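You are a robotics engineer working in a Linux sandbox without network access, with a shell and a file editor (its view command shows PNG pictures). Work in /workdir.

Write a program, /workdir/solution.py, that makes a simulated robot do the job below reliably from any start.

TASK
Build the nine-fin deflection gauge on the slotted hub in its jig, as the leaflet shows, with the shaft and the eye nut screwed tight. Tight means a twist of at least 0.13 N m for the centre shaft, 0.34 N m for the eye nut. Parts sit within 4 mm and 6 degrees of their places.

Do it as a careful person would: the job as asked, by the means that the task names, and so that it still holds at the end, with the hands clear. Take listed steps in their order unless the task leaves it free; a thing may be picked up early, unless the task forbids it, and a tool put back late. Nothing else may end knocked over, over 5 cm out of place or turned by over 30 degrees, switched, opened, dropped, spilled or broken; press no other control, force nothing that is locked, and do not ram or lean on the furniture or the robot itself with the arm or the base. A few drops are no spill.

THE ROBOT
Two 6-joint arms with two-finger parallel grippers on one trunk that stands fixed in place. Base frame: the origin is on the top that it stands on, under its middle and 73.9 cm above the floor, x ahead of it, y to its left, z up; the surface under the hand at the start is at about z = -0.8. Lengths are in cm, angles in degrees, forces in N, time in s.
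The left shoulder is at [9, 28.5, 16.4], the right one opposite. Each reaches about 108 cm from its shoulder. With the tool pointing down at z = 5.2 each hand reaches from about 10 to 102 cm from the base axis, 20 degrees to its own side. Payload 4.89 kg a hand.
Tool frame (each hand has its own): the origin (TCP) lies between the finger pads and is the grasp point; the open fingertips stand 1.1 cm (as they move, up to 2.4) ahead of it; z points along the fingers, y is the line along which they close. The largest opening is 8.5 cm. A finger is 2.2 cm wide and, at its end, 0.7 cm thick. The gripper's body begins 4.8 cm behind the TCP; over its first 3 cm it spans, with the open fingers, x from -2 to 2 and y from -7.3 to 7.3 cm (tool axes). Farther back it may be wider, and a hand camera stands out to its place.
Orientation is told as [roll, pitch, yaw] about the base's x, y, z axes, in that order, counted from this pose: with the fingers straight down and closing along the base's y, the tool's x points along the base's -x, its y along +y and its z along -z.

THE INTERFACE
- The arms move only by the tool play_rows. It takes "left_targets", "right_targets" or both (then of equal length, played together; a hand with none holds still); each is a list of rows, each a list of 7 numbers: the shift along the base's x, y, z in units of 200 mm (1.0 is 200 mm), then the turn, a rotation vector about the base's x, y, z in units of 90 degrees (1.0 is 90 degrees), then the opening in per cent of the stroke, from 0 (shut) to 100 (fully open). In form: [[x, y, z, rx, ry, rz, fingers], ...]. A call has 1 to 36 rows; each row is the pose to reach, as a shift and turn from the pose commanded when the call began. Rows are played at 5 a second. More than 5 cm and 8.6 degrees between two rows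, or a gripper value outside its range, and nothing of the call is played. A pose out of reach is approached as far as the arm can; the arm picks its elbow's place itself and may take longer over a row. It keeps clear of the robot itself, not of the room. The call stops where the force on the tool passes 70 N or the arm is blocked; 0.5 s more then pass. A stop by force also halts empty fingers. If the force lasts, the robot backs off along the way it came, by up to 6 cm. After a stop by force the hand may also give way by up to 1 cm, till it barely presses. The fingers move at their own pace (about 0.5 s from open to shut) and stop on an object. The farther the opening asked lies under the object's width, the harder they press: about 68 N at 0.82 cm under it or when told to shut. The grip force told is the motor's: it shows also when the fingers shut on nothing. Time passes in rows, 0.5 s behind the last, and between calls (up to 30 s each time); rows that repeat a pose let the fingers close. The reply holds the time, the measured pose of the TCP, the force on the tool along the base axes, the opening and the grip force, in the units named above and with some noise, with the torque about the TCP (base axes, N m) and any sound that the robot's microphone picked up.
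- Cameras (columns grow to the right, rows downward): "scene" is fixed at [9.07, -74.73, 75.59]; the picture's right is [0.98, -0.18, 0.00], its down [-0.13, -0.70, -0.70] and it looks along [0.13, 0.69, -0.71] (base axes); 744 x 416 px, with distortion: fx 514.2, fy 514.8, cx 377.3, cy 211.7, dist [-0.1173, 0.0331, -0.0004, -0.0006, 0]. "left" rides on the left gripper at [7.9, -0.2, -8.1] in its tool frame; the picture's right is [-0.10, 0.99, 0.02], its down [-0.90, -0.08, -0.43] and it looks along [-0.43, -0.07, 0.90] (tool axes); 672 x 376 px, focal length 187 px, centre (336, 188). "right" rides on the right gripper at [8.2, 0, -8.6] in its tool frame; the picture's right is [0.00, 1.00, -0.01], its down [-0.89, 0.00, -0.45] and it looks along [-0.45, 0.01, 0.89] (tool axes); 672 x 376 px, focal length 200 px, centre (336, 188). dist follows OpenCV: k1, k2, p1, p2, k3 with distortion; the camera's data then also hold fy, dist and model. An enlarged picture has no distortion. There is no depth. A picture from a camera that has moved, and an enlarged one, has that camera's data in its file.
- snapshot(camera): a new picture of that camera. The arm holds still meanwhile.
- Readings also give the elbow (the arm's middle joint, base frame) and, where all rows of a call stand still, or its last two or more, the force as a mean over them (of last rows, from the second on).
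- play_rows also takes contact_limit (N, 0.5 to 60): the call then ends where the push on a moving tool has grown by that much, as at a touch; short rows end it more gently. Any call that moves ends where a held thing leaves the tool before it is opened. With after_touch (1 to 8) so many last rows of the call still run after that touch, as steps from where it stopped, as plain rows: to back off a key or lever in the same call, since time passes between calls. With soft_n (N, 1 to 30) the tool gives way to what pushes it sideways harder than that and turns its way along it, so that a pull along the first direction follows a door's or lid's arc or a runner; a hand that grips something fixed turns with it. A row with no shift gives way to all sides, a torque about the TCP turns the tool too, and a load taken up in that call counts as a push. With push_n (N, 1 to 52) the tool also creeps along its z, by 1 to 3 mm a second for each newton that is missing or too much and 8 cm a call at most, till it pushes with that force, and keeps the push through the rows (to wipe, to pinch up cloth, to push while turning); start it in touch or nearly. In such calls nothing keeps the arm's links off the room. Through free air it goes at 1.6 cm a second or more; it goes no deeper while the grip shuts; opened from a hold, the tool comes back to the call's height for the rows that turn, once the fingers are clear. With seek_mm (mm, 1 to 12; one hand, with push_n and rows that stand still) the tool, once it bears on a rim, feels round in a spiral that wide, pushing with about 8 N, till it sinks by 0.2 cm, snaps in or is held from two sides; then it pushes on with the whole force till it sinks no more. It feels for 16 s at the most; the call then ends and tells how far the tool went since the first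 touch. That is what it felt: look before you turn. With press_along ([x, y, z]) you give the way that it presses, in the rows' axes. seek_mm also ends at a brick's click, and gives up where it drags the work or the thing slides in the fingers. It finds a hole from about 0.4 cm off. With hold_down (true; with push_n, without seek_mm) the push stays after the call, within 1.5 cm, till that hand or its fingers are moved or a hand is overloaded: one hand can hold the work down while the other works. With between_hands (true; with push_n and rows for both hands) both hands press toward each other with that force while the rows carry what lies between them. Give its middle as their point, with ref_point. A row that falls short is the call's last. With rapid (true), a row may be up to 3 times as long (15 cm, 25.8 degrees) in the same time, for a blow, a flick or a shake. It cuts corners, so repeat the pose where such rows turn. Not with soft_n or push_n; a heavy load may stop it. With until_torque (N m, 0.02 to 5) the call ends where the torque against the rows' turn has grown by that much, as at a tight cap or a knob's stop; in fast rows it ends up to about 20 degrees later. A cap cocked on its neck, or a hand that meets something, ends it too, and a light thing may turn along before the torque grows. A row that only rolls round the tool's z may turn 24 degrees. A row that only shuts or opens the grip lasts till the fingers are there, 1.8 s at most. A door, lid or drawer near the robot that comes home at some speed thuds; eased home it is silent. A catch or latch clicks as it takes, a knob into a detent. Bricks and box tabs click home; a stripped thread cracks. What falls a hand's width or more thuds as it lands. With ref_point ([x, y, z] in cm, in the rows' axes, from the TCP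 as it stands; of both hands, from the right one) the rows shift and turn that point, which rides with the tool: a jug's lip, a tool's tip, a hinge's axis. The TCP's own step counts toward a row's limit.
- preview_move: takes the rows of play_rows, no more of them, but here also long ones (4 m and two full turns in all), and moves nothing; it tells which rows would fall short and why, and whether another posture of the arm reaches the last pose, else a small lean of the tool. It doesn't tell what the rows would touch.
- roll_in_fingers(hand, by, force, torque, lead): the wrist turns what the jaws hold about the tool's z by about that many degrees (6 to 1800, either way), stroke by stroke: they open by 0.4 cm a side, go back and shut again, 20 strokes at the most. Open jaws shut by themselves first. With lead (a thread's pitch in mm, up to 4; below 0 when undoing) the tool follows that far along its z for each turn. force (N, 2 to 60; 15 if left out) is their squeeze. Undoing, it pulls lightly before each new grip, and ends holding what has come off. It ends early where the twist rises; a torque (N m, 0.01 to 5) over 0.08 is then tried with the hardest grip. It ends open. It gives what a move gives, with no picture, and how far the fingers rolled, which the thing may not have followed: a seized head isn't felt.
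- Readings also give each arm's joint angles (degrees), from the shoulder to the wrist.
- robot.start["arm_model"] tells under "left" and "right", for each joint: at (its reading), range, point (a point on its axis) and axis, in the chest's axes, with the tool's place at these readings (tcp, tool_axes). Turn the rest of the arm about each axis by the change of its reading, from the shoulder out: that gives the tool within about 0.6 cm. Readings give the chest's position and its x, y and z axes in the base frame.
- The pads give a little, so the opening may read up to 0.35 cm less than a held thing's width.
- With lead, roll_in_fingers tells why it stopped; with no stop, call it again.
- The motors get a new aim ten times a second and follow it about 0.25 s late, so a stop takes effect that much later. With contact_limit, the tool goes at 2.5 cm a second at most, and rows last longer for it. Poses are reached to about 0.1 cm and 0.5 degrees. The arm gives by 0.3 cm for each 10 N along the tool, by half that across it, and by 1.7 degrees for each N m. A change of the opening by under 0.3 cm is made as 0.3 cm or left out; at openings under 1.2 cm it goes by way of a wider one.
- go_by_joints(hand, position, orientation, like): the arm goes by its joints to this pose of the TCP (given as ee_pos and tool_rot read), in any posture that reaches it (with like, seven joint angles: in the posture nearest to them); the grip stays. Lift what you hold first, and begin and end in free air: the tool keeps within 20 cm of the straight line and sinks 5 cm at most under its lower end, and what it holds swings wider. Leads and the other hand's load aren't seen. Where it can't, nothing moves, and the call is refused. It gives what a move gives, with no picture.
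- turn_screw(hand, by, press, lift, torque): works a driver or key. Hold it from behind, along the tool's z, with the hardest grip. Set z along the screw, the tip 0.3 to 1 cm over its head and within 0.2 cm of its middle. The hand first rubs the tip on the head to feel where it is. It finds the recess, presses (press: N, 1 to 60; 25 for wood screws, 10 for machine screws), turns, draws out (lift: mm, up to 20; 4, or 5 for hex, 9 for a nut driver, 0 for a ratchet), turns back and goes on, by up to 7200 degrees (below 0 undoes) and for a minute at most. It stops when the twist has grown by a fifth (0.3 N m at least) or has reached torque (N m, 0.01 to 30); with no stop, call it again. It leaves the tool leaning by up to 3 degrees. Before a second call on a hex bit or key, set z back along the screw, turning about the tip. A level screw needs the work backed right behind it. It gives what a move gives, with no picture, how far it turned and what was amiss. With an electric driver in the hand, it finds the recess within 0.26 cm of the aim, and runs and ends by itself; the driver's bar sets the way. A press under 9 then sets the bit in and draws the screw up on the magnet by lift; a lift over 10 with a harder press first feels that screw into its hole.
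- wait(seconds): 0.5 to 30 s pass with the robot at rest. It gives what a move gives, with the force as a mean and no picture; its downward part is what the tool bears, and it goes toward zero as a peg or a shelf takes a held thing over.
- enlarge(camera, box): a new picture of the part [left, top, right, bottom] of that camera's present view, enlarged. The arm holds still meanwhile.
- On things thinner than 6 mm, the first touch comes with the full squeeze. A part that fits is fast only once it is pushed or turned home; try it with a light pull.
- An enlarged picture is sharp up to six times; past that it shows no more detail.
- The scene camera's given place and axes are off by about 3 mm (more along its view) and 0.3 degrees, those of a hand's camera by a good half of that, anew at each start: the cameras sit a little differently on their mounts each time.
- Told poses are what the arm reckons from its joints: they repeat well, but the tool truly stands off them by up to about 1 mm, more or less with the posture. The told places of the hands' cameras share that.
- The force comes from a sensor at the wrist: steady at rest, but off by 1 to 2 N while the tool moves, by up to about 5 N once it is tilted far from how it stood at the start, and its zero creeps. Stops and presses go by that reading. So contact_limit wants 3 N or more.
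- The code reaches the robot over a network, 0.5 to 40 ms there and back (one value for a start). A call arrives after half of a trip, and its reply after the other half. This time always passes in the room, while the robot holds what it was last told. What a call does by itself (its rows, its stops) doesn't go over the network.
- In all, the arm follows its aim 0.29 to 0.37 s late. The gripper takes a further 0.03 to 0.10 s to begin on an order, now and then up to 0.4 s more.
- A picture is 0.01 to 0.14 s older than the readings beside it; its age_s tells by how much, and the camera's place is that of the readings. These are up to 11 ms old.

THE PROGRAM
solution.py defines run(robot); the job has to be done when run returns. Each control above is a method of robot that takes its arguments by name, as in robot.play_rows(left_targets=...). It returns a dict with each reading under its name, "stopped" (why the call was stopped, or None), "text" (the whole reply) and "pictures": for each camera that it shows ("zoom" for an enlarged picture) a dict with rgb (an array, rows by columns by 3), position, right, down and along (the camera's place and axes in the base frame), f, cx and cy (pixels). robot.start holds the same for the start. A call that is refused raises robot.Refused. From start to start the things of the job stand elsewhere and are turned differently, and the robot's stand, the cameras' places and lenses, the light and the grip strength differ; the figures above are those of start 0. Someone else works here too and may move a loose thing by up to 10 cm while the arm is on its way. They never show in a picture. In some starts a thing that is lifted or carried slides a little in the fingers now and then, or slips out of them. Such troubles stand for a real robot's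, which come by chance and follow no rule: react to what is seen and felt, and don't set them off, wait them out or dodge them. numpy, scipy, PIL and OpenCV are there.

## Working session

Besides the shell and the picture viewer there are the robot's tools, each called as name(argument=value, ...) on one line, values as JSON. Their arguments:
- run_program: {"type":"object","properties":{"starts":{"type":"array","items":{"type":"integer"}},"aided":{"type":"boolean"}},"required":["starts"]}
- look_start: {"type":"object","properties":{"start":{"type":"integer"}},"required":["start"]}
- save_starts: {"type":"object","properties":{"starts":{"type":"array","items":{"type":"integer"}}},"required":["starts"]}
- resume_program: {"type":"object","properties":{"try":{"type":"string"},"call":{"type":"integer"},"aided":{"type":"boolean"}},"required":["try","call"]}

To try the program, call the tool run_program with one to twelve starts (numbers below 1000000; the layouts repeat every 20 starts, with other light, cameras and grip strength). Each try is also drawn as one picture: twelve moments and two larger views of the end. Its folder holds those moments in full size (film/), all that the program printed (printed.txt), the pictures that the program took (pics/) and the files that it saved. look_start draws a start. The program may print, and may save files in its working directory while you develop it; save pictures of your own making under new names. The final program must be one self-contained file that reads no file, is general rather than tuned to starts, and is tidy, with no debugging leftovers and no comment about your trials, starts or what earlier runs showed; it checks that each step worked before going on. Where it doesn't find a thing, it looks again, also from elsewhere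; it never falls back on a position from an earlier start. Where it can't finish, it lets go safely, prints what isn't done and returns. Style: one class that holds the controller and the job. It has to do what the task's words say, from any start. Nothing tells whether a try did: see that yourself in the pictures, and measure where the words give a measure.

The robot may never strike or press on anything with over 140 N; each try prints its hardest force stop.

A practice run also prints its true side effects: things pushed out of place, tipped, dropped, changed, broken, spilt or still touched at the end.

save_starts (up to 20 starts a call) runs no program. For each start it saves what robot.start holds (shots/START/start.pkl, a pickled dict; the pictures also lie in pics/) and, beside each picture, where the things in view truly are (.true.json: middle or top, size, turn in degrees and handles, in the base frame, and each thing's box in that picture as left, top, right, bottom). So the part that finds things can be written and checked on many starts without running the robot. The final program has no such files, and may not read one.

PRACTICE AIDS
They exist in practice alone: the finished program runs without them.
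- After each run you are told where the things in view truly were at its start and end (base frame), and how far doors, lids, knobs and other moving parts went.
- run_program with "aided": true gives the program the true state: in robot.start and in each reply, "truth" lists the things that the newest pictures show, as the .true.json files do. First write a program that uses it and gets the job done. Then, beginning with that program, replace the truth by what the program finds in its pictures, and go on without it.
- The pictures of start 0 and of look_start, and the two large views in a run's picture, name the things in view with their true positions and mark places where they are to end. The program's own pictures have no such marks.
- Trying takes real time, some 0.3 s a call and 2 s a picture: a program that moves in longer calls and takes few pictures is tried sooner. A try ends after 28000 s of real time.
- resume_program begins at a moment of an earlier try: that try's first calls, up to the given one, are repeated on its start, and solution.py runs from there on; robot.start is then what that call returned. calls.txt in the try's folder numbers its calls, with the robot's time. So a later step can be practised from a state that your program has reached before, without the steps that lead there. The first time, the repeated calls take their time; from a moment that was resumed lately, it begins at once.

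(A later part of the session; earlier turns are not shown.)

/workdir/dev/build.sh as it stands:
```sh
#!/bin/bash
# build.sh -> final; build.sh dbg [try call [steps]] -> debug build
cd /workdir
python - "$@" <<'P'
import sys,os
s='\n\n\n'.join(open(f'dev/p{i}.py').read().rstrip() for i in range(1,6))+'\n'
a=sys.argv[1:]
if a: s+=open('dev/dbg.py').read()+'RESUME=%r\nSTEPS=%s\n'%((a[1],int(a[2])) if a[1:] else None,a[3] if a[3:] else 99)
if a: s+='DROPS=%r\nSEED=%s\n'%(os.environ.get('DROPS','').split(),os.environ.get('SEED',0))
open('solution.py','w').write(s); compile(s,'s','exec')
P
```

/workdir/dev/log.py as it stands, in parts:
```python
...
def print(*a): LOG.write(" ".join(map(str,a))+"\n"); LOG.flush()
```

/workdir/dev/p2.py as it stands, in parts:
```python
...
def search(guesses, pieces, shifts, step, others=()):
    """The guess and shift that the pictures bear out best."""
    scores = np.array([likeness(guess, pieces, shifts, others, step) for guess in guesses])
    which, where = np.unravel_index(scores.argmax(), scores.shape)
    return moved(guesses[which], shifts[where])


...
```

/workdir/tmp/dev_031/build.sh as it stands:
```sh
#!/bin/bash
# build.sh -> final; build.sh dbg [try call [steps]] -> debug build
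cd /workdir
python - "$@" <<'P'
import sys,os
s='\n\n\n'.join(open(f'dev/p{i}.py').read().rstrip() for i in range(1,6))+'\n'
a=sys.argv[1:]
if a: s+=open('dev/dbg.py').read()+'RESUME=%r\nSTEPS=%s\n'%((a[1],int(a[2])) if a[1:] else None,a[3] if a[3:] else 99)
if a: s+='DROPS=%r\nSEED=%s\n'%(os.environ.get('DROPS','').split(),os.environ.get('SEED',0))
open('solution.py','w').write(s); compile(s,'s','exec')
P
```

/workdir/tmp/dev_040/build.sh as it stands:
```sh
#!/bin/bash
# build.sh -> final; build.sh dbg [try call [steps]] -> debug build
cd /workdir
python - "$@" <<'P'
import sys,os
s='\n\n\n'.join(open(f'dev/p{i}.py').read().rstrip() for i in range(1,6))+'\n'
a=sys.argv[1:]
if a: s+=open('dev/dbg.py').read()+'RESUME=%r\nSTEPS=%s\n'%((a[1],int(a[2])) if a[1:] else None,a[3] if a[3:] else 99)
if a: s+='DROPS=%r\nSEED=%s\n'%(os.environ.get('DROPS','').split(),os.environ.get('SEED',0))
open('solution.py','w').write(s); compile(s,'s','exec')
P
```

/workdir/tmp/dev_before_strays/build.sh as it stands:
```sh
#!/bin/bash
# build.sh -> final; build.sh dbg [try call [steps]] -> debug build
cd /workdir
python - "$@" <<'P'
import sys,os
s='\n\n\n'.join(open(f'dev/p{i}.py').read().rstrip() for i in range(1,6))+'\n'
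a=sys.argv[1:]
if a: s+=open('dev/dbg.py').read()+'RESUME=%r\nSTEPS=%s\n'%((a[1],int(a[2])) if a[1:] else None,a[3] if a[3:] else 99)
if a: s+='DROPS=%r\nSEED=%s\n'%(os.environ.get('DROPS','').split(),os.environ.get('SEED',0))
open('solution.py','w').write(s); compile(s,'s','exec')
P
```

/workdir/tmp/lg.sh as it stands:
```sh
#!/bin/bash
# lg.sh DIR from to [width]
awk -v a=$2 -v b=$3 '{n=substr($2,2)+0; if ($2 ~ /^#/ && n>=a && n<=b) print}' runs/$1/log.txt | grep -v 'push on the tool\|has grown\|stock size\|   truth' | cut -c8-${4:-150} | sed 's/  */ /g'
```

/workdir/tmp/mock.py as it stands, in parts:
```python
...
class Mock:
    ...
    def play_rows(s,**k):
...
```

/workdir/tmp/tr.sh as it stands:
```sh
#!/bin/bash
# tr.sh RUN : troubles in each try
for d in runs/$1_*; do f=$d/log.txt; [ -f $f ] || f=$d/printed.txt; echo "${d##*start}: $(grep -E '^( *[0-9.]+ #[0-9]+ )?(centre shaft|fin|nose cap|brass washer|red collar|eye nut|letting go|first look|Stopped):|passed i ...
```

resume_program(try="044_start442", call=360)

```text
start 442: the program ran to its end; ended at 850 s after 37 calls; force stops 0; side effects: the hand isn't clear of gm washer; picture: runs/045_start442/film.png
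truly, at the start (base frame, cm): gauge fin middle [38.4, 36.2, 7.2], turned -173.0 degrees; gauge fin middle [38.8, 32.1, 7.2], turned -173.0 degrees; gauge fin middle [39.3, 28.0, 7.2], turned -173.0 degrees; gauge fin middle [39.8, 23.9, 7.2], turned -173.0 degrees; gauge fin middle [40.3, 19.8, 7.2], turned -173.0 degrees; gauge fin middle [35.3, -8.1, 7.2], turned -132.0 degrees; gauge fin middle [38.4, -10.9, 7.2], turned -132.0 degrees; gauge fin middle [41.4, -13.6, 7.2], turned -132.0 degrees; gauge fin middle [44.4, -16.4, 7.2], turned -132.0 degrees; nose cap middle [13.8, 12.3, 1.2], turned 95.0 degrees; brass washer middle [6.6, -8.4, -0.5], turned -111.0 degrees; red collar middle [5.8, -18.2, -0.3], turned 170.0 degrees; centre shaft middle [25.6, -7.8, 8.8], turned -37.0 degrees; eye nut middle [32.2, -21.9, 0.2], turned -16.0 degrees; leaflet middle [66.0, -12.6, 13.5], turned -81.0 degrees; fin holder middle [40.8, -11.2, 0.5], turned -42.0 degrees
truly, at the end (base frame, cm): gauge fin middle [25.2, 9.1, 10.8], turned -172.0 degrees; gauge fin middle [25.8, 12.1, 10.8], turned 148.0 degrees; gauge fin middle [28.2, 14.0, 10.8], turned 108.0 degrees; gauge fin middle [33.5, 11.8, 10.8], turned 28.0 degrees; gauge fin middle [31.3, 13.9, 10.8], turned 68.0 degrees; gauge fin middle [32.3, 6.2, 10.8], turned -52.0 degrees; gauge fin middle [33.9, 8.8, 10.8], turned -12.0 degrees; gauge fin middle [29.4, 5.3, 10.8], turned -92.0 degrees; gauge fin middle [26.6, 6.4, 10.8], turned -132.0 degrees; nose cap middle [29.6, 9.7, 18.4], turned 123.0 degrees; brass washer middle [6.4, -8.1, -0.5], turned -115.0 degrees; red collar middle [5.8, -18.2, -0.3], turned 170.0 degrees; centre shaft middle [29.6, 9.8, 14.7], turned 96.0 degrees; eye nut middle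 [32.2, -21.9, 0.2], turned -16.0 degrees; parts board middle [26.1, -16.5, 0.5], turned -87.0 degrees; slotted hub middle [29.6, 9.8, 4.0], turned -82.0 degrees
rest [0.3, -1.5, -1.4] 5.04
0 (0,) ['3.28 [0.1, -1.7, -0.7] ']
0 (3.3, 0) ['3.32 [-0.3, -1.2, -0.3] ', '3.23 [0.4, -1.2, 0.2] ']
0 (3.6, 3.2, 0) ['3.68 [-0.4, -1.2, -0.5] ', '3.23 [0.1, -0.8, 0.0] ', '3.23 [0.6, -2.5, 3.1] ']
0 (0,) ['3.23 [-0.2, -2.3, 4.0] ']
0 (3.3, 0) ['3.32 [-0.4, -1.1, -0.9] ', '3.23 [-0.3, -1.6, -0.5] ']
0 (3.6, 3.2, 0) ['3.60 [-0.1, -1.3, -0.7] ', '3.23 [-0.1, 0.3, 1.3] ', '3.23 [-1.4, -1.4, 3.2] ']
0.03 (0,) ['3.23 [-0.2, -0.9, -1.3] ']
0.03 (3.3, 0) ['3.32 [0.1, -0.9, -1.0] ', '3.23 [-0.2, -1.0, 0.2] ']
0.03 (3.6, 3.2, 0) ['3.60 [0.3, -1.1, -0.8] ', '3.23 [0.3, -1.5, -0.9] ', '3.23 [-1.2, -6.1, 9.9] ']
-0.03 (0,) ['3.23 [-0.7, -1.4, 2.1] ']
-0.03 (3.3, 0) ['3.32 [0.1, -1.3, 1.9] ', '3.23 [0.1, -2.1, 3.2] ']
-0.03 (3.6, 3.2, 0) ['3.60 [-0.1, -0.2, 0.5] ', '3.23 [-0.4, -2.0, 2.7] ', '3.23 [0.3, -1.3, 2.8] ']
```

```bash
cd /workdir; cat > solution.py <<'E'
import numpy as np
def run(robot):
    if robot.start['t'] < 1: return
    r = robot.start; p0 = np.array(r['right_ee_pos'])
    def row(dz, w, **o):
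        nonlocal r
        r = robot.play_rows(right_targets=[[0, 0, dz / 20, 0, 0, 0, 100 * w / 8.5]], **o)
        return '%.2f %.0f %s' % (r['right_grip_width'], r['right_contact_force'][2], (r['stopped'] or '')[31:85])
    print('same', row(0, 0)); row(0, 5.0); z = 0
    for dz in (0, -.04, -.04):
        row(dz, 5.0); z += dz
        for stages in 3 * ((0,), (3.3, 0)):
            print('%.2f' % (r['right_ee_pos'][2] - p0[2]), stages, [row(-.01, w, contact_limit=12) for w in stages])
            row(p0[2] + z - r['right_ee_pos'][2], 5.0)
E
```

```text
(no output)
```

resume_program(try="044_start442", call=360)

```text
start 442: the program ran to its end; ended at 860 s after 50 calls; force stops 1, the hardest at 70 N; side effects: the hand isn't clear of gm washer; picture: runs/046_start442/film.png
truly, at the start (base frame, cm): gauge fin middle [38.4, 36.2, 7.2], turned -173.0 degrees; gauge fin middle [38.8, 32.1, 7.2], turned -173.0 degrees; gauge fin middle [39.3, 28.0, 7.2], turned -173.0 degrees; gauge fin middle [39.8, 23.9, 7.2], turned -173.0 degrees; gauge fin middle [40.3, 19.8, 7.2], turned -173.0 degrees; gauge fin middle [35.3, -8.1, 7.2], turned -132.0 degrees; gauge fin middle [38.4, -10.9, 7.2], turned -132.0 degrees; gauge fin middle [41.4, -13.6, 7.2], turned -132.0 degrees; gauge fin middle [44.4, -16.4, 7.2], turned -132.0 degrees; nose cap middle [13.8, 12.3, 1.2], turned 95.0 degrees; brass washer middle [6.6, -8.4, -0.5], turned -111.0 degrees; red collar middle [5.8, -18.2, -0.3], turned 170.0 degrees; centre shaft middle [25.6, -7.8, 8.8], turned -37.0 degrees; eye nut middle [32.2, -21.9, 0.2], turned -16.0 degrees; leaflet middle [66.0, -12.6, 13.5], turned -81.0 degrees; fin holder middle [40.8, -11.2, 0.5], turned -42.0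 degrees
truly, at the end (base frame, cm): gauge fin middle [25.2, 9.1, 10.8], turned -172.0 degrees; gauge fin middle [25.8, 12.1, 10.8], turned 148.0 degrees; gauge fin middle [28.2, 14.0, 10.8], turned 108.0 degrees; gauge fin middle [31.3, 13.9, 10.8], turned 68.0 degrees; gauge fin middle [32.3, 6.2, 10.8], turned -52.0 degrees; gauge fin middle [33.9, 8.8, 10.8], turned -12.0 degrees; gauge fin middle [29.4, 5.3, 10.8], turned -92.0 degrees; gauge fin middle [26.6, 6.4, 10.8], turned -132.0 degrees; nose cap middle [29.6, 9.7, 18.4], turned 123.0 degrees; brass washer middle [6.5, -7.8, -0.5], turned -115.0 degrees; red collar middle [5.8, -18.2, -0.3], turned 170.0 degrees; centre shaft middle [29.6, 9.8, 14.7], turned 96.0 degrees; eye nut middle [32.2, -21.9, 0.2], turned -16.0 degrees; parts board middle [26.1, -16.5, 0.5], turned -87.0 degrees; slotted hub middle [29.6, 9.8, 4.0], turned -82.0 degrees; fin holder middle [40.8, -11.2, 0.5], turned -42.0 degrees
same 3.28 -1 the force on the tool passed its limit at 70 N (the re
0.03 (0,) ['3.28 -0 ']
-0.09 (3.3, 0) ['3.32 4 the force on the tool changed by as much as was asked;', '3.23 4 ']
-0.08 (0,) ['3.23 2 the force on the tool changed by as much as was asked;']
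-0.09 (3.3, 0) ['3.32 4 the force on the tool changed by as much as was asked;', '3.23 5 ']
-0.06 (0,) ['3.23 3 the force on the tool changed by as much as was asked;']
-0.07 (3.3, 0) ['3.32 4 the force on the tool changed by as much as was asked;', '3.23 2 ']
-0.16 (0,) ['3.23 4 the force on the tool changed by as much as was asked;']
-0.19 (3.3, 0) ['3.32 6 the force on the tool changed by as much as was asked;', '3.23 -0 the force on the tool changed by as much as was asked;']
-0.08 (0,) ['3.23 3 the force on the tool changed by as much as was asked;']
-0.18 (3.3, 0) ['3.32 -0 the force on the tool changed by as much as was asked;', '3.23 -0 ']
-0.09 (0,) ['3.23 3 the force on the tool changed by as much as was asked;']
-0.14 (3.3, 0) ['3.28 5 the force on the tool changed by as much as was asked;', '3.23 9 ']
-0.23 (0,) ['3.23 2 the force on the tool changed by as much as was asked;']
-0.20 (3.3, 0) ['3.32 -0 the force on the tool changed by as much as was asked;', '3.23 0 ']
-0.10 (0,) ['3.23 2 the force on the tool changed by as much as was asked;']
-0.18 (3.3, 0) ['3.28 5 the force on the tool changed by as much as was asked;', '3.23 5 ']
-0.23 (0,) ['3.23 6 the force on the tool changed by as much as was asked;']
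-0.23 (3.3, 0) ['3.32 2 the force on the tool changed by as much as was asked;', '3.23 5 ']
```

```bash
cd /workdir; cat > solution.py <<'E'
import numpy as np, re
def run(robot):
    if robot.start['t'] < 1: return
    r = robot.start; p0 = np.array(r['right_ee_pos'])
    def row(dz, w, **o):
        nonlocal r
        r = robot.play_rows(right_targets=[[0, 0, dz / 20, 0, 0, 0, 100 * w / 8.5]], **o)
        return int(re.search(r'at (\d+) N', r['stopped'])[1]) if r['stopped'] else 0
    print('two-stage', row(0, 3.3), row(0, 0)); row(0, 5.0); z = 0
    for dz in (0, -.04, -.04, -.04):
        row(dz, 5.0); z += dz; out = {}
        for stages in 6 * ((0,), (3.3, 0), (3.65, 3.25, 0)):
            peak = max([row(0, w) for w in stages]); out.setdefault(stages, []).append(peak)
            row(0, 5.0)
            if peak > 100: print(out); return
            if peak: row(p0[2] + z - r['right_ee_pos'][2], 5.0)
        print('%.2f' % (r['right_ee_pos'][2] - p0[2]), out)
E
```

```text
(no output)
```

resume_program(try="044_start442", call=360)

```text
start 442: the program ran to its end; ended at 1055 s after 223 calls; force stops 1, the hardest at 70 N; side effects: the hand isn't clear of gm washer; picture: runs/047_start442/film.png
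truly, at the start (base frame, cm): gauge fin middle [38.4, 36.2, 7.2], turned -173.0 degrees; gauge fin middle [38.8, 32.1, 7.2], turned -173.0 degrees; gauge fin middle [39.3, 28.0, 7.2], turned -173.0 degrees; gauge fin middle [39.8, 23.9, 7.2], turned -173.0 degrees; gauge fin middle [40.3, 19.8, 7.2], turned -173.0 degrees; gauge fin middle [35.3, -8.1, 7.2], turned -132.0 degrees; gauge fin middle [38.4, -10.9, 7.2], turned -132.0 degrees; gauge fin middle [41.4, -13.6, 7.2], turned -132.0 degrees; gauge fin middle [44.4, -16.4, 7.2], turned -132.0 degrees; nose cap middle [13.8, 12.3, 1.2], turned 95.0 degrees; brass washer middle [6.6, -8.4, -0.5], turned -111.0 degrees; red collar middle [5.8, -18.2, -0.3], turned 170.0 degrees; centre shaft middle [25.6, -7.8, 8.8], turned -37.0 degrees; eye nut middle [32.2, -21.9, 0.2], turned -16.0 degrees; leaflet middle [66.0, -12.6, 13.5], turned -81.0 degrees; fin holder middle [40.8, -11.2, 0.5], turned -42.0 degrees
truly, at the end (base frame, cm): gauge fin middle [25.2, 9.1, 10.8], turned -172.0 degrees; gauge fin middle [25.8, 12.1, 10.8], turned 148.0 degrees; gauge fin middle [28.2, 14.0, 10.8], turned 108.0 degrees; gauge fin middle [31.3, 13.9, 10.8], turned 68.0 degrees; gauge fin middle [32.3, 6.2, 10.8], turned -52.0 degrees; gauge fin middle [33.9, 8.8, 10.8], turned -12.0 degrees; gauge fin middle [29.4, 5.3, 10.8], turned -92.0 degrees; gauge fin middle [26.6, 6.4, 10.8], turned -132.0 degrees; nose cap middle [29.6, 9.7, 18.4], turned 123.0 degrees; brass washer middle [6.4, -8.1, -0.5], turned -115.0 degrees; red collar middle [5.8, -18.2, -0.3], turned 170.0 degrees; centre shaft middle [29.6, 9.8, 14.7], turned 96.0 degrees; eye nut middle [32.2, -21.9, 0.2], turned -16.0 degrees; parts board middle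 [26.1, -16.5, 0.5], turned -87.0 degrees; slotted hub middle [29.6, 9.8, 4.0], turned -82.0 degrees; fin holder middle [40.8, -11.2, 0.5], turned -42.0 degrees
two-stage 70 0
0.10 {(0,): [0, 0, 0, 0, 0, 0], (3.3, 0): [0, 0, 0, 0, 0, 0], (3.65, 3.25, 0): [0, 0, 0, 0, 0, 0]}
0.05 {(0,): [0, 0, 0, 0, 0, 0], (3.3, 0): [0, 0, 0, 0, 0, 0], (3.65, 3.25, 0): [0, 0, 0, 0, 0, 0]}
0.03 {(0,): [0, 0, 0, 0, 0, 0], (3.3, 0): [0, 0, 0, 0, 0, 0], (3.65, 3.25, 0): [0, 0, 0, 0, 0, 0]}
0.09 {(0,): [0, 0, 0, 0, 0, 0], (3.3, 0): [0, 0, 0, 0, 0, 0], (3.65, 3.25, 0): [0, 0, 0, 0, 0, 0]}
```

```bash
cd /workdir; dev/build.sh dbg 044_start442 397
```

```text
(no output)
```

resume_program(try="044_start442", call=397)

```text
start 442: the program ran to its end; ended at 1156 s after 161 calls; force stops 1, the hardest at 70 N; side effects: none; picture: runs/048_start442/film.png
truly, at the start (base frame, cm): gauge fin middle [38.4, 36.2, 7.2], turned -173.0 degrees; gauge fin middle [38.8, 32.1, 7.2], turned -173.0 degrees; gauge fin middle [39.3, 28.0, 7.2], turned -173.0 degrees; gauge fin middle [39.8, 23.9, 7.2], turned -173.0 degrees; gauge fin middle [40.3, 19.8, 7.2], turned -173.0 degrees; gauge fin middle [35.3, -8.1, 7.2], turned -132.0 degrees; gauge fin middle [38.4, -10.9, 7.2], turned -132.0 degrees; gauge fin middle [41.4, -13.6, 7.2], turned -132.0 degrees; gauge fin middle [44.4, -16.4, 7.2], turned -132.0 degrees; nose cap middle [13.8, 12.3, 1.2], turned 95.0 degrees; brass washer middle [6.6, -8.4, -0.5], turned -111.0 degrees; red collar middle [5.8, -18.2, -0.3], turned 170.0 degrees; centre shaft middle [25.6, -7.8, 8.8], turned -37.0 degrees; eye nut middle [32.2, -21.9, 0.2], turned -16.0 degrees; leaflet middle [66.0, -12.6, 13.5], turned -81.0 degrees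; fin holder middle [40.8, -11.2, 0.5], turned -42.0 degrees
truly, at the end (base frame, cm): gauge fin middle [25.1, 9.2, 10.8], turned -173.0 degrees; gauge fin middle [25.8, 12.1, 10.8], turned 147.0 degrees; gauge fin middle [28.2, 14.0, 10.8], turned 107.0 degrees; gauge fin middle [33.6, 11.8, 10.8], turned 27.0 degrees; gauge fin middle [31.3, 13.9, 10.8], turned 67.0 degrees; gauge fin middle [32.2, 6.2, 10.8], turned -53.0 degrees; gauge fin middle [33.9, 8.7, 10.8], turned -13.0 degrees; gauge fin middle [29.4, 5.3, 10.8], turned -93.0 degrees; gauge fin middle [26.5, 6.5, 10.8], turned -133.0 degrees; nose cap middle [29.6, 9.8, 18.4], turned 122.0 degrees; red collar middle [29.6, 9.8, 21.4], turned -161.0 degrees; centre shaft middle [29.6, 9.8, 14.7], turned 95.0 degrees; eye nut middle [29.6, 9.8, 24.9], turned -47.0 degrees; slotted hub middle [29.6, 9.8, 4.0], turned -83.0 degrees
```

```bash
cd /workdir; tmp/lg.sh 048_start442 0 2000 130 | grep -v 'twist' | head -50; cd runs/048_start442; python -c "
import cv2,numpy as np,glob
ims=[cv2.imread(f) for f in [sorted(glob.glob('o*_sight_nut.jpg'))[-1],sorted(glob.glob('o*_realign*.jpg'))[-1]]]
cv2.imwrite('/workdir/tmp/a.png',np.hstack(ims))
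"
```

```text
#397 MOUNT nut 14 cpu 1
#397 plan right cost 0.47 [ 17. 32. 3. -0. 0. -124.] cam -1.0
#401 measure 0.74 nut at [ 32.28 -21.91 0.26] tilt 102.2 yaw -107
#401 plan right cost 0.47 [ 17. 32. 3. -0. 0. -124.] cam -1.0
#404 measure 0.73 nut at [ 32.28 -21.91 0.25] tilt 102.1 yaw -107
#410 lower short -0.37 push [-0.1 -0.9 -0.4]
#412 shut 2.65 of 2.63 [0.4, -0.5, -0.2] 77.1
#415 meeting [ 31.1 37.5 28.04 -62.95 30.9 14.63]
#418 sight 0.55 nut at [41.92 11.63 29.32] tilt 34.8 yaw 151
#420 sight 0.63 nut at [41.96 11.69 29.35] tilt 34.6 yaw 151
#423 shut 0.97 of 0.93 [0.7, -0.4, 1.1] 77.6
#428 realign 0.60 cap at [29.55 9.65 18.33] tilt 0.0 yaw 28
#428 moved [-0.02 0.02 -0. ] q [-34. 38. 33. -0. 0. 82.] held nut at [29.59 9.64 30.83] tilt 0.2 yaw -132
#433 lower short 0.34 push [0.3 1.6 1. ]
#436 lower short 0.30 push [0.3 2.4 1.7]
#443 sits 0.65 nut at [29.52 9.66 25.47] tilt 0.2 yaw 168
#443 sits True [-0.03 0.01 0.21]
#448 shut 0.99 of 0.93 [1.6, 2.0, 1.5] 77.5
#456 shut 0.99 of 0.93 [-0.4, 2.0, 1.1] 78.2
#465 shut 0.99 of 0.93 [1.8, 1.0, 0.7] 77.5
#474 shut 0.99 of 0.93 [-1.6, 1.9, 0.8] 77.9
#483 shut 0.99 of 0.93 [-0.8, 1.1, 0.7] 77.6
#492 shut 0.97 of 0.93 [1.1, 0.8, 0.5] 77.7
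#501 shut 0.99 of 0.93 [0.5, 0.0, 0.8] 77.8
#510 shut 0.99 of 0.93 [0.6, 0.2, 0.3] 77.4
#519 shut 0.97 of 0.93 [1.4, 0.1, 0.5] 77.9
#528 shut 0.97 of 0.93 [0.7, 0.6, 1.3] 78.0
#531 > play_rows ['stopped in row 13 (left hand): the torque grew by the amount asked; the commanded pose is now the mea
#555 sits 0.64 nut at [29.48 9.55 25.24] tilt 0.3 yaw 133
#555 sits True [-0.07 -0.1 0.57]
#555 END cpu 5
```

View /workdir/tmp/a.png

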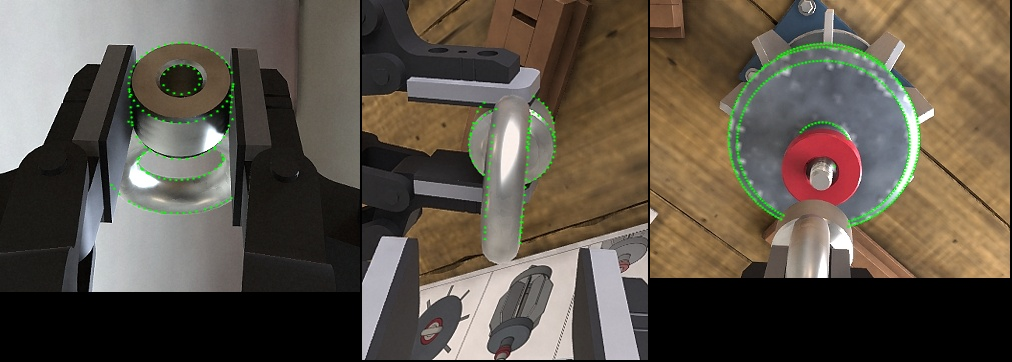

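```bash
cd /workdir; dev/build.sh dbg; free -m | head -2
```

```text
               total        used        free      shared  buff/cache   available
Mem:            3983         358        3621          13         242        3625
```

run_program(starts=[450,451,452,453,454,455,456,457,458,459,460])

```text
start 450: the program ran to its end; ended at 1215 s after 578 calls; force stops 0; side effects: none; picture: runs/049_start450/film.png
truly, at the start (base frame, cm): gauge fin middle [45.3, 32.7, 6.9], turned 168.0 degrees; gauge fin middle [44.4, 28.6, 6.9], turned 168.0 degrees; gauge fin middle [43.6, 24.5, 6.9], turned 168.0 degrees; gauge fin middle [42.7, 20.4, 6.9], turned 168.0 degrees; gauge fin middle [41.8, 16.3, 6.9], turned 168.0 degrees; gauge fin middle [47.0, -14.2, 6.9], turned -175.0 degrees; gauge fin middle [47.4, -18.4, 6.9], turned -175.0 degrees; gauge fin middle [47.7, -22.6, 6.9], turned -175.0 degrees; gauge fin middle [48.1, -26.7, 6.9], turned -175.0 degrees; nose cap middle [20.2, 16.0, 1.1], turned -53.0 degrees; brass washer middle [53.1, -2.5, -0.7], turned 158.0 degrees; red collar middle [58.6, -8.5, -0.5], turned -170.0 degrees; centre shaft middle [27.6, -27.1, 8.5], turned -5.0 degrees; eye nut middle [26.0, -15.1, 0.1], turned -32.0 degrees; alcohol spray trigger middle [57.1, 43.8, 17.2], turned to -0.0 degrees (shut 0.0, open 20.0); alcohol spray middle [59.4, 46.1, 10.4], turned 44.0 degrees
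truly, at the end (base frame, cm): gauge fin middle [36.5, -0.8, 10.5], turned 149.0 degrees; gauge fin middle [35.9, -3.9, 10.5], turned -170.0 degrees; gauge fin middle [39.0, 1.2, 10.5], turned 110.0 degrees; gauge fin middle [42.1, 1.2, 10.5], turned 70.0 degrees; gauge fin middle [44.5, -0.8, 10.5], turned 30.0 degrees; gauge fin middle [43.5, -6.8, 10.5], turned -50.0 degrees; gauge fin middle [45.1, -4.0, 10.5], turned -10.0 degrees; gauge fin middle [40.5, -7.8, 10.5], turned -90.0 degrees; gauge fin middle [37.5, -6.8, 10.5], turned -131.0 degrees; nose cap middle [40.5, -3.2, 18.0], turned -65.0 degrees; brass washer middle [40.5, -3.2, 20.2], turned -174.0 degrees; red collar middle [40.5, -3.2, 20.9], turned 177.0 degrees; centre shaft middle [40.5, -3.2, 14.3], turned 151.0 degrees; eye nut middle [40.5, -3.2, 24.3], turned -20.0 degrees
truly, parts that move: alcohol spray trigger turns from 0 (shut) to 20 (open) degrees: -0 at the start, -0 to -0 on the way, -0 at the end

start 451: the program ran to its end; ended at 1095 s after 523 calls; force stops 0; side effects: none; picture: runs/049_start451/film.png
truly, at the start (base frame, cm): gauge fin middle [42.4, 29.8, 7.8], turned -145.0 degrees; gauge fin middle [44.8, 26.4, 7.8], turned -145.0 degrees; gauge fin middle [47.2, 23.0, 7.8], turned -145.0 degrees; gauge fin middle [49.6, 19.5, 7.8], turned -145.0 degrees; gauge fin middle [52.0, 16.1, 7.8], turned -145.0 degrees; gauge fin middle [54.4, -15.6, 7.8], turned 173.0 degrees; gauge fin middle [53.9, -19.7, 7.8], turned 173.0 degrees; gauge fin middle [53.4, -23.9, 7.8], turned 173.0 degrees; gauge fin middle [52.9, -28.0, 7.8], turned 173.0 degrees; nose cap middle [27.1, 0.4, 1.8], turned -5.0 degrees; brass washer middle [45.5, -17.0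, 0.0], turned -71.0 degrees; red collar middle [26.5, -14.9, 0.2], turned -172.0 degrees; centre shaft middle [35.8, -16.9, 9.5], turned 50.0 degrees; eye nut middle [37.5, -45.1, 0.8], turned -33.0 degrees; fin holder middle [48.4, 23.8, 1.1], turned -55.0 degrees; fin holder middle [55.1, -22.0, 1.1], turned -97.0 degrees
truly, at the end (base frame, cm): gauge fin middle [37.3, -1.2, 11.5], turned -174.0 degrees; gauge fin middle [38.1, 1.9, 11.5], turned 145.0 degrees; gauge fin middle [40.7, 3.7, 11.5], turned 106.0 degrees; gauge fin middle [43.8, 3.5, 11.5], turned 66.0 degrees; gauge fin middle [46.0, 1.3, 11.5], turned 26.0 degrees; gauge fin middle [44.5, -4.4, 11.5], turned -54.0 degrees; gauge fin middle [46.4, -1.8, 11.5], turned -14.0 degrees; gauge fin middle [41.6, -5.3, 11.5], turned -94.0 degrees; gauge fin middle [38.7, -4.0, 11.5], turned -134.0 degrees; nose cap middle [41.9, -0.7, 19.2], turned 20.0 degrees; brass washer middle [41.8, -0.7, 21.5], turned -47.0 degrees; red collar middle [41.8, -0.7, 22.2], turned 172.0 degrees; centre shaft middle [41.9, -0.7, 15.5], turned -173.0 degrees; eye nut middle [41.9, -0.7, 25.7], turned -38.0 degrees
truly, parts that move: alcohol spray trigger turns from 0 (shut) to 20 (open) degrees: -0 at the start, -0 to -0 on the way, -0 at the end

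start 452: the program ran to its end; ended at 1272 s after 667 calls; force stops 0; side effects: none; picture: runs/049_start452/film.png
truly, at the start (base frame, cm): gauge fin middle [28.9, 24.4, 6.8], turned 179.0 degrees; gauge fin middle [28.8, 20.6, 6.8], turned 179.0 degrees; gauge fin middle [28.8, 16.8, 6.8], turned 179.0 degrees; gauge fin middle [28.7, 13.0, 6.8], turned 179.0 degrees; gauge fin middle [28.6, 9.1, 6.8], turned 179.0 degrees; gauge fin middle [39.9, -24.1, 6.8], turned 174.0 degrees; gauge fin middle [39.5, -27.9, 6.8], turned 174.0 degrees; gauge fin middle [39.0, -31.7, 6.8], turned 174.0 degrees; gauge fin middle [38.6, -35.5, 6.8], turned 174.0 degrees; nose cap middle [13.0, 7.7, 1.4], turned 167.0 degrees; brass washer middle [31.1, -18.4, -0.2], turned 175.0 degrees; red collar middle [39.6, -2.4, 0.0], turned -92.0 degrees; centre shaft middle [16.2, -14.2, 8.3], turned -78.0 degrees; leaflet middle [57.1, -34.0, 12.4], turned -94.0 degrees; fin holder middle [40.5, -30.0, 0.8], turned -96.0 degrees; fin holder middle [30.1, 16.8, 0.8], turned -91.0 degrees
truly, at the end (base frame, cm): gauge fin middle [26.3, -8.7, 10.1], turned -145.0 degrees; gauge fin middle [26.8, -3.3, 10.1], turned 135.0 degrees; gauge fin middle [29.5, -2.1, 10.1], turned 95.0 degrees; gauge fin middle [33.9, -5.2, 10.1], turned 15.0 degrees; gauge fin middle [32.2, -2.8, 10.1], turned 55.0 degrees; gauge fin middle [31.6, -10.1, 10.1], turned -65.0 degrees; gauge fin middle [33.7, -8.1, 10.1], turned -24.0 degrees; gauge fin middle [28.7, -10.4, 10.1], turned -105.0 degrees; gauge fin middle [25.6, -6.0, 10.1], turned 175.0 degrees; nose cap middle [29.8, -6.3, 17.0], turned -179.0 degrees; red collar middle [29.8, -6.3, 19.7], turned -158.0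 degrees; centre shaft middle [29.8, -6.3, 13.6], turned 23.0 degrees; eye nut middle [29.8, -6.3, 22.8], turned -97.0 degrees

start 453: the program ran to its end; ended at 1084 s after 522 calls; force stops 0; side effects: none; picture: runs/049_start453/film.png
truly, at the start (base frame, cm): gauge fin middle [40.3, 23.3, 7.0], turned -140.0 degrees; gauge fin middle [42.8, 20.3, 7.0], turned -140.0 degrees; gauge fin middle [45.4, 17.3, 7.0], turned -140.0 degrees; gauge fin middle [47.9, 14.3, 7.0], turned -140.0 degrees; gauge fin middle [50.4, 11.3, 7.0], turned -140.0 degrees; gauge fin middle [34.9, -14.9, 7.0], turned 155.0 degrees; gauge fin middle [33.2, -18.4, 7.0], turned 155.0 degrees; gauge fin middle [31.6, -22.0, 7.0], turned 155.0 degrees; gauge fin middle [29.9, -25.5, 7.0], turned 155.0 degrees; nose cap middle [14.4, 23.7, 1.2], turned -3.0 degrees; brass washer middle [15.9, 0.6, -0.5], turned -19.0 degrees; red collar middle [39.3, 0.6, -0.3], turned -91.0 degrees; centre shaft middle [17.4, -17.6, 8.6], turned 157.0 degrees; eye nut middle [27.2, -32.3, 0.2], turned 15.0 degrees; alcohol spray trigger middle [51.3, -1.3, 17.3], turned to -0.0 degrees (shut 0.0, open 20.0); alcohol spray middle [54.1, -2.3, 10.5], turned -19.0 degrees
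truly, at the end (base frame, cm): gauge fin middle [24.4, 0.2, 10.5], turned -156.0 degrees; gauge fin middle [25.9, 5.6, 10.5], turned 123.0 degrees; gauge fin middle [31.4, 5.0, 10.5], turned 44.0 degrees; gauge fin middle [28.8, 6.3, 10.5], turned 84.0 degrees; gauge fin middle [24.2, 3.2, 10.5], turned 164.0 degrees; gauge fin middle [31.8, -0.6, 10.5], turned -36.0 degrees; gauge fin middle [29.4, -2.2, 10.5], turned -76.0 degrees; gauge fin middle [32.6, 2.3, 10.5], turned 4.0 degrees; gauge fin middle [26.2, -1.7, 10.5], turned -116.0 degrees; nose cap middle [28.3, 2.0, 17.9], turned 2.0 degrees; brass washer middle [28.3, 2.0, 20.1], turned -14.0 degrees; red collar middle [28.4, 2.0, 20.8], turned -44.0 degrees; centre shaft middle [28.3, 2.0, 14.3], turned 60.0 degrees; eye nut middle [28.3, 2.0, 24.1], turned 5.0 degrees
truly, parts that move: alcohol spray trigger turns from 0 (shut) to 20 (open) degrees: -0 at the start, -0 to -0 on the way, -0 at the end

start 454: the program ran to its end; ended at 1137 s after 544 calls; force stops 0; side effects: none; picture: runs/049_start454/film.png
truly, at the start (base frame, cm): gauge fin middle [51.5, 32.1, 7.0], turned 155.0 degrees; gauge fin middle [49.9, 28.6, 7.0], turned 155.0 degrees; gauge fin middle [48.3, 25.2, 7.0], turned 155.0 degrees; gauge fin middle [46.7, 21.7, 7.0], turned 155.0 degrees; gauge fin middle [45.1, 18.3, 7.0], turned 155.0 degrees; gauge fin middle [45.4, -5.4, 7.0], turned -178.0 degrees; gauge fin middle [45.5, -9.2, 7.0], turned -178.0 degrees; gauge fin middle [45.6, -13.0, 7.0], turned -178.0 degrees; gauge fin middle [45.7, -16.8, 7.0], turned -178.0 degrees; nose cap middle [17.3, 21.1, 1.5], turned -133.0 degrees; brass washer middle [25.5, -17.1, -0.2], turned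 104.0 degrees; red collar middle [45.3, 2.9, 0.0], turned 148.0 degrees; centre shaft middle [25.5, -5.9, 8.6], turned -16.0 degrees; eye nut middle [20.8, -25.9, 1.1], turned 22.0 degrees; leaflet middle [66.1, -8.3, 11.9], turned -83.0 degrees; fin holder middle [46.8, -11.0, 0.8], turned -88.0 degrees
truly, at the end (base frame, cm): gauge fin middle [29.9, 7.7, 10.5], turned -174.0 degrees; gauge fin middle [30.6, 10.5, 10.5], turned 146.0 degrees; gauge fin middle [32.9, 12.2, 10.5], turned 106.0 degrees; gauge fin middle [38.2, 7.2, 10.5], turned -14.0 degrees; gauge fin middle [37.9, 10.0, 10.5], turned 26.0 degrees; gauge fin middle [35.8, 12.1, 10.5], turned 66.0 degrees; gauge fin middle [36.6, 4.8, 10.5], turned -54.0 degrees; gauge fin middle [33.8, 4.0, 10.5], turned -94.0 degrees; gauge fin middle [31.2, 5.1, 10.5], turned -134.0 degrees; nose cap middle [34.1, 8.2, 17.7], turned -147.0 degrees; brass washer middle [34.1, 8.2, 19.8], turned 130.0 degrees; red collar middle [34.1, 8.2, 20.5], turned 133.0 degrees; centre shaft middle [34.1, 8.2, 14.2], turned 40.0 degrees; eye nut middle [34.1, 8.2, 23.7], turned 175.0 degrees

start 455: the program ran to its end; ended at 1704 s after 1028 calls; force stops 0; side effects: none; picture: runs/049_start455/film.png
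truly, at the start (base frame, cm): gauge fin middle [32.2, -38.7, 6.4], turned -13.0 degrees; gauge fin middle [33.1, -35.0, 6.4], turned -13.0 degrees; gauge fin middle [34.0, -31.3, 6.4], turned -13.0 degrees; gauge fin middle [34.8, -27.5, 6.4], turned -13.0 degrees; gauge fin middle [35.7, -23.8, 6.4], turned -13.0 degrees; gauge fin middle [46.9, 11.7, 6.4], turned -56.0 degrees; gauge fin middle [50.0, 13.8, 6.4], turned -56.0 degrees; gauge fin middle [53.2, 15.9, 6.4], turned -56.0 degrees; gauge fin middle [56.4, 18.0, 6.4], turned -56.0 degrees; nose cap middle [16.2, 7.4, 1.1], turned -172.0 degrees; brass washer middle [40.2, 6.8, -0.4], turned 173.0 degrees; red collar middle [14.3, -1.9, -0.3], turned 31.0 degrees; centre shaft middle [15.9, -22.1, 7.9], turned 97.0 degrees; eye nut middle [23.2, -6.6, 0.2], turned 58.0 degrees; fin holder middle [50.9, 15.9, 0.5], turned 34.0 degrees; fin holder middle [32.7, -31.0, 0.5], turned 77.0 degrees
truly, at the end (base frame, cm): gauge fin middle [27.6, -5.1, 9.7], turned -146.0 degrees; gauge fin middle [29.9, -6.9, 9.7], turned -106.0 degrees; gauge fin middle [30.9, 1.3, 9.7], turned 94.0 degrees; gauge fin middle [26.9, -2.4, 9.7], turned 173.0 degrees; gauge fin middle [28.3, 0.1, 9.7], turned 134.0 degrees; gauge fin middle [33.6, 0.5, 9.7], turned 53.0 degrees; gauge fin middle [32.8, -6.7, 9.7], turned -67.0 degrees; gauge fin middle [34.8, -4.7, 9.7], turned -27.0 degrees; nose cap middle [31.1, -2.9, 16.5], turned -157.0 degrees; red collar middle [31.2, -2.9, 19.2], turned 45.0 degrees; centre shaft middle [31.1, -2.9, 13.2], turned -91.0 degrees; eye nut middle [11.2, 33.8, 0.2], turned 121.0 degrees
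truly, parts that move: alcohol spray trigger turns from 0 (shut) to 20 (open) degrees: -0 at the start, -0 to -0 on the way, -0 at the end

start 456: the program ran to its end; ended at 1226 s after 561 calls; force stops 0; side effects: none; picture: runs/049_start456/film.png
truly, at the start (base frame, cm): gauge fin middle [36.9, 25.1, 7.8], turned -172.0 degrees; gauge fin middle [37.5, 21.0, 7.8], turned -172.0 degrees; gauge fin middle [38.1, 16.9, 7.8], turned -172.0 degrees; gauge fin middle [38.7, 12.8, 7.8], turned -172.0 degrees; gauge fin middle [39.3, 8.6, 7.8], turned -172.0 degrees; gauge fin middle [21.2, -33.4, 7.8], turned 15.0 degrees; gauge fin middle [20.1, -29.3, 7.8], turned 15.0 degrees; gauge fin middle [19.1, -25.3, 7.8], turned 15.0 degrees; gauge fin middle [18.0, -21.3, 7.8], turned 15.0 degrees; nose cap middle [16.9, 1.9, 1.7], turned -137.0 degrees; brass washer middle [50.5, -0.5, -0.2], turned -32.0 degrees; red collar middle [50.8, -39.7, 0.0], turned 78.0 degrees; centre shaft middle [37.6, -37.0, 9.6], turned -18.0 degrees; leaflet middle [65.9, -34.8, 13.1], turned -94.0 degrees; fin holder middle [39.5, 17.1, 0.9], turned -82.0 degrees; slotted hub middle [35.2, -4.2, 4.5], turned -94.0 degrees
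truly, at the end (base frame, cm): gauge fin middle [30.6, -3.7, 11.7], turned 174.0 degrees; gauge fin middle [39.4, -6.2, 11.7], turned -26.0 degrees; gauge fin middle [34.9, 0.4, 11.7], turned 94.0 degrees; gauge fin middle [37.9, -0.4, 11.7], turned 54.0 degrees; gauge fin middle [39.7, -3.0, 11.7], turned 14.0 degrees; gauge fin middle [31.3, -6.8, 11.7], turned -146.0 degrees; gauge fin middle [33.9, -8.6, 11.7], turned -106.0 degrees; gauge fin middle [32.0, -0.9, 11.7], turned 134.0 degrees; gauge fin middle [37.1, -8.4, 11.7], turned -66.0 degrees; nose cap middle [35.1, -4.2, 19.6], turned -163.0 degrees; brass washer middle [35.2, -4.2, 22.0], turned 20.0 degrees; red collar middle [35.2, -4.2, 22.7], turned 132.0 degrees; centre shaft middle [35.2, -4.2, 15.7], turned 152.0 degrees; eye nut middle [35.2, -4.2, 26.3], turned -49.0 degrees

start 457: the program ran to its end; ended at 1103 s after 511 calls; force stops 0; side effects: none; picture: runs/049_start457/film.png
truly, at the start (base frame, cm): gauge fin middle [50.4, 27.8, 8.3], turned 164.0 degrees; gauge fin middle [49.2, 23.7, 8.3], turned 164.0 degrees; gauge fin middle [48.0, 19.6, 8.3], turned 164.0 degrees; gauge fin middle [46.9, 15.6, 8.3], turned 164.0 degrees; gauge fin middle [45.7, 11.5, 8.3], turned 164.0 degrees; gauge fin middle [46.5, -19.2, 8.3], turned 171.0 degrees; gauge fin middle [45.8, -23.4, 8.3], turned 171.0 degrees; gauge fin middle [45.1, -27.6, 8.3], turned 171.0 degrees; gauge fin middle [44.4, -31.8, 8.3], turned 171.0 degrees; nose cap middle [63.6, -1.3, 1.4], turned -83.0 degrees; brass washer middle [22.2, -52.3, -0.7], turned -57.0 degrees; red collar middle [23.0, -27.1, -0.4], turned -82.0 degrees; centre shaft middle [36.3, -20.9, 10.2], turned 165.0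 degrees; eye nut middle [35.8, -44.2, 0.1], turned -108.0 degrees; fin holder middle [49.4, 19.3, 0.6], turned -106.0 degrees; slotted hub middle [42.0, -6.3, 4.6], turned -98.0 degrees
truly, at the end (base frame, cm): gauge fin middle [37.3, -5.6, 12.6], turned 170.0 degrees; gauge fin middle [38.9, -2.7, 12.6], turned 129.0 degrees; gauge fin middle [42.0, -1.6, 12.6], turned 90.0 degrees; gauge fin middle [45.0, -2.8, 12.6], turned 50.0 degrees; gauge fin middle [46.6, -5.6, 12.6], turned 10.0 degrees; gauge fin middle [46.0, -8.7, 12.6], turned -30.0 degrees; gauge fin middle [43.6, -10.8, 12.6], turned -70.0 degrees; gauge fin middle [40.3, -10.8, 12.6], turned -110.0 degrees; gauge fin middle [37.9, -8.6, 12.6], turned -150.0 degrees; nose cap middle [42.0, -6.4, 21.4], turned -113.0 degrees; brass washer middle [42.0, -6.3, 24.1], turned 33.0 degrees; red collar middle [42.0, -6.4, 24.9], turned -73.0 degrees; centre shaft middle [41.9, -6.4, 17.1], turned -138.0 degrees; eye nut middle [41.9, -6.4, 28.9], turned -121.0 degrees

start 458: the program ran to its end; ended at 1143 s after 542 calls; force stops 0; side effects: none; picture: runs/049_start458/film.png
truly, at the start (base frame, cm): gauge fin middle [51.5, 31.7, 6.3], turned 160.0 degrees; gauge fin middle [50.1, 28.1, 6.3], turned 160.0 degrees; gauge fin middle [48.8, 24.4, 6.3], turned 160.0 degrees; gauge fin middle [47.4, 20.8, 6.3], turned 160.0 degrees; gauge fin middle [46.1, 17.1, 6.3], turned 160.0 degrees; gauge fin middle [30.3, -29.7, 6.3], turned 0.0 degrees; gauge fin middle [30.3, -25.8, 6.3], turned 0.0 degrees; gauge fin middle [30.3, -21.9, 6.3], turned 0.0 degrees; gauge fin middle [30.3, -18.0, 6.3], turned 0.0 degrees; nose cap middle [55.9, 5.6, 1.3], turned 159.0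 degrees; brass washer middle [25.4, 2.0, -0.3], turned -97.0 degrees; red collar middle [43.9, -40.6, -0.1], turned -80.0 degrees; centre shaft middle [47.5, -30.5, 7.8], turned 4.0 degrees; eye nut middle [50.0, -7.2, 0.4], turned -38.0 degrees; fin holder middle [50.0, 24.0, 0.6], turned -110.0 degrees; leaflet middle [66.1, -27.4, 11.5], turned -91.0 degrees
truly, at the end (base frame, cm): gauge fin middle [34.4, -1.2, 9.5], turned -140.0 degrees; gauge fin middle [36.9, -2.6, 9.5], turned -101.0 degrees; gauge fin middle [37.0, 5.8, 9.5], turned 99.0 degrees; gauge fin middle [39.9, 5.3, 9.5], turned 59.0 degrees; gauge fin middle [41.8, 3.0, 9.5], turned 19.0 degrees; gauge fin middle [33.5, 1.7, 9.5], turned 179.0 degrees; gauge fin middle [34.4, 4.4, 9.5], turned 139.0 degrees; gauge fin middle [39.8, -2.1, 9.5], turned -61.0 degrees; gauge fin middle [41.8, 0.1, 9.5], turned -21.0 degrees; nose cap middle [37.7, 1.5, 16.1], turned 137.0 degrees; brass washer middle [37.7, 1.6, 18.0], turned -119.0 degrees; red collar middle [37.7, 1.6, 18.6], turned -63.0 degrees; centre shaft middle [37.7, 1.6, 12.9], turned -160.0 degrees; eye nut middle [37.7, 1.6, 21.6], turned 14.0 degrees
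truly, parts that move: alcohol spray trigger turns from 0 (shut) to 20 (open) degrees: -0 at the start, -0 to -0 on the way, -0 at the end

start 459: the program ran to its end; ended at 1120 s after 526 calls; force stops 0; side effects: none; picture: runs/049_start459/film.png
truly, at the start (base frame, cm): gauge fin middle [42.3, 34.0, 6.7], turned -165.0 degrees; gauge fin middle [43.3, 30.0, 6.7], turned -165.0 degrees; gauge fin middle [44.3, 26.0, 6.7], turned -165.0 degrees; gauge fin middle [45.4, 22.0, 6.7], turned -165.0 degrees; gauge fin middle [46.4, 18.0, 6.7], turned -165.0 degrees; gauge fin middle [48.3, -16.2, 6.7], turned -163.0 degrees; gauge fin middle [49.5, -20.2, 6.7], turned -163.0 degrees; gauge fin middle [50.7, -24.2, 6.7], turned -163.0 degrees; gauge fin middle [51.9, -28.2, 6.7], turned -163.0 degrees; nose cap middle [20.5, 2.1, 1.0], turned -44.0 degrees; brass washer middle [40.2, -15.0, -0.7], turned 24.0 degrees; red collar middle [52.2, -37.4, -0.5], turned -35.0 degrees; centre shaft middle [32.6, -19.5, 8.2], turned 146.0 degrees; eye nut middle [48.3, -7.7, 0.1], turned -34.0 degrees; leaflet middle [69.8, -25.4, 11.6], turned -77.0 degrees; fin holder middle [51.5, -21.8, 0.4], turned -73.0 degrees
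truly, at the end (base frame, cm): gauge fin middle [32.8, 0.1, 10.1], turned -173.0 degrees; gauge fin middle [33.4, 3.2, 10.1], turned 147.0 degrees; gauge fin middle [35.9, 5.1, 10.1], turned 107.0 degrees; gauge fin middle [39.1, 4.9, 10.1], turned 67.0 degrees; gauge fin middle [41.3, 2.7, 10.1], turned 27.0 degrees; gauge fin middle [40.0, -3.0, 10.1], turned -53.0 degrees; gauge fin middle [41.8, -0.4, 10.1], turned -13.0 degrees; gauge fin middle [37.0, -3.8, 10.1], turned -93.0 degrees; gauge fin middle [34.1, -2.7, 10.1], turned -133.0 degrees; nose cap middle [37.3, 0.6, 17.4], turned -16.0 degrees; brass washer middle [37.3, 0.6, 19.6], turned 51.0 degrees; red collar middle [37.3, 0.6, 20.2], turned 31.0 degrees; centre shaft middle [37.3, 0.7, 13.9], turned -157.0 degrees; eye nut middle [37.3, 0.7, 23.5], turned -122.0 degrees

start 460: the program ran to its end; ended at 1082 s after 515 calls; force stops 0; side effects: none; picture: runs/049_start460/film.png
truly, at the start (base frame, cm): gauge fin middle [28.7, -17.6, 6.9], turned 21.0 degrees; gauge fin middle [27.4, -14.0, 6.9], turned 21.0 degrees; gauge fin middle [26.0, -10.4, 6.9], turned 21.0 degrees; gauge fin middle [24.7, -6.8, 6.9], turned 21.0 degrees; gauge fin middle [23.3, -3.3, 6.9], turned 21.0 degrees; gauge fin middle [28.7, 4.7, 6.9], turned -153.0 degrees; gauge fin middle [30.4, 1.2, 6.9], turned -153.0 degrees; gauge fin middle [32.2, -2.2, 6.9], turned -153.0 degrees; gauge fin middle [33.9, -5.6, 6.9], turned -153.0 degrees; nose cap middle [8.5, 13.3, 1.2], turned 93.0 degrees; brass washer middle [43.6, 17.1, -0.5], turned 125.0 degrees; red collar middle [18.5, -30.0, -0.3], turned 41.0 degrees; centre shaft middle [25.2, 33.0, 8.5], turned 136.0 degrees; eye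 nut middle [12.5, -0.7, 0.2], turned 14.0 degrees; alcohol spray trigger middle [55.9, 31.4, 17.1], turned to -0.0 degrees (shut 0.0, open 20.0); alcohol spray middle [54.2, 33.8, 10.4], turned 124.0 degrees
truly, at the end (base frame, cm): gauge fin middle [21.9, 17.9, 10.5], turned 149.0 degrees; gauge fin middle [21.4, 15.1, 10.5], turned -172.0 degrees; gauge fin middle [22.7, 12.5, 10.5], turned -132.0 degrees; gauge fin middle [25.4, 11.5, 10.5], turned -92.0 degrees; gauge fin middle [29.6, 14.8, 10.5], turned -12.0 degrees; gauge fin middle [27.1, 19.6, 10.5], turned 68.0 degrees; gauge fin middle [29.3, 17.7, 10.5], turned 28.0 degrees; gauge fin middle [24.2, 19.7, 10.5], turned 108.0 degrees; gauge fin middle [28.2, 12.4, 10.5], turned -52.0 degrees; nose cap middle [25.5, 15.7, 17.9], turned 121.0 degrees; brass washer middle [25.5, 15.7, 20.1], turned 113.0 degrees; red collar middle [25.5, 15.7, 20.8], turned 69.0 degrees; centre shaft middle [25.5, 15.7, 14.3], turned -91.0 degrees; eye nut middle [25.5, 15.7, 24.1], turned -5.0 degrees
truly, parts that move: alcohol spray trigger turns from 0 (shut) to 20 (open) degrees: -0 at the start, -0 to -0 on the way, -0 at the end
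```

```bash
cd /workdir; tmp/tr.sh 049
```

```text
450: #312 fin: it slipped out of the fingers;
451: 
452: #385 eye nut: it isn't where it seemed to be;#394 eye nut: the arm didn't get there;#468 eye nut: neither hand can get at it;
453: 
454: 
455: #433 eye nut: it slipped out of the fingers;#502 eye nut: neither hand can get at it;#515 eye nut: it isn't where it seemed to be;#586 eye nut: neither hand can get at it;#703 eye nut: neither hand can get at it;#772 eye nut: neither hand can get at it;#959 eye nut: it isn't where it seemed to be;#966 eye nut: the arm didn't get there;#968 eye nut: the arm didn't get there;#1026 eye nut: neither hand can get at it;#1027 Stopped: the eye nut failed 10 times. Not fitted or not tight: 1;
456: #339 brass washer: it isn't where it seemed to be;
457: 
458: #358 red collar: it isn't where it seemed to be;
459: 
460: 
```

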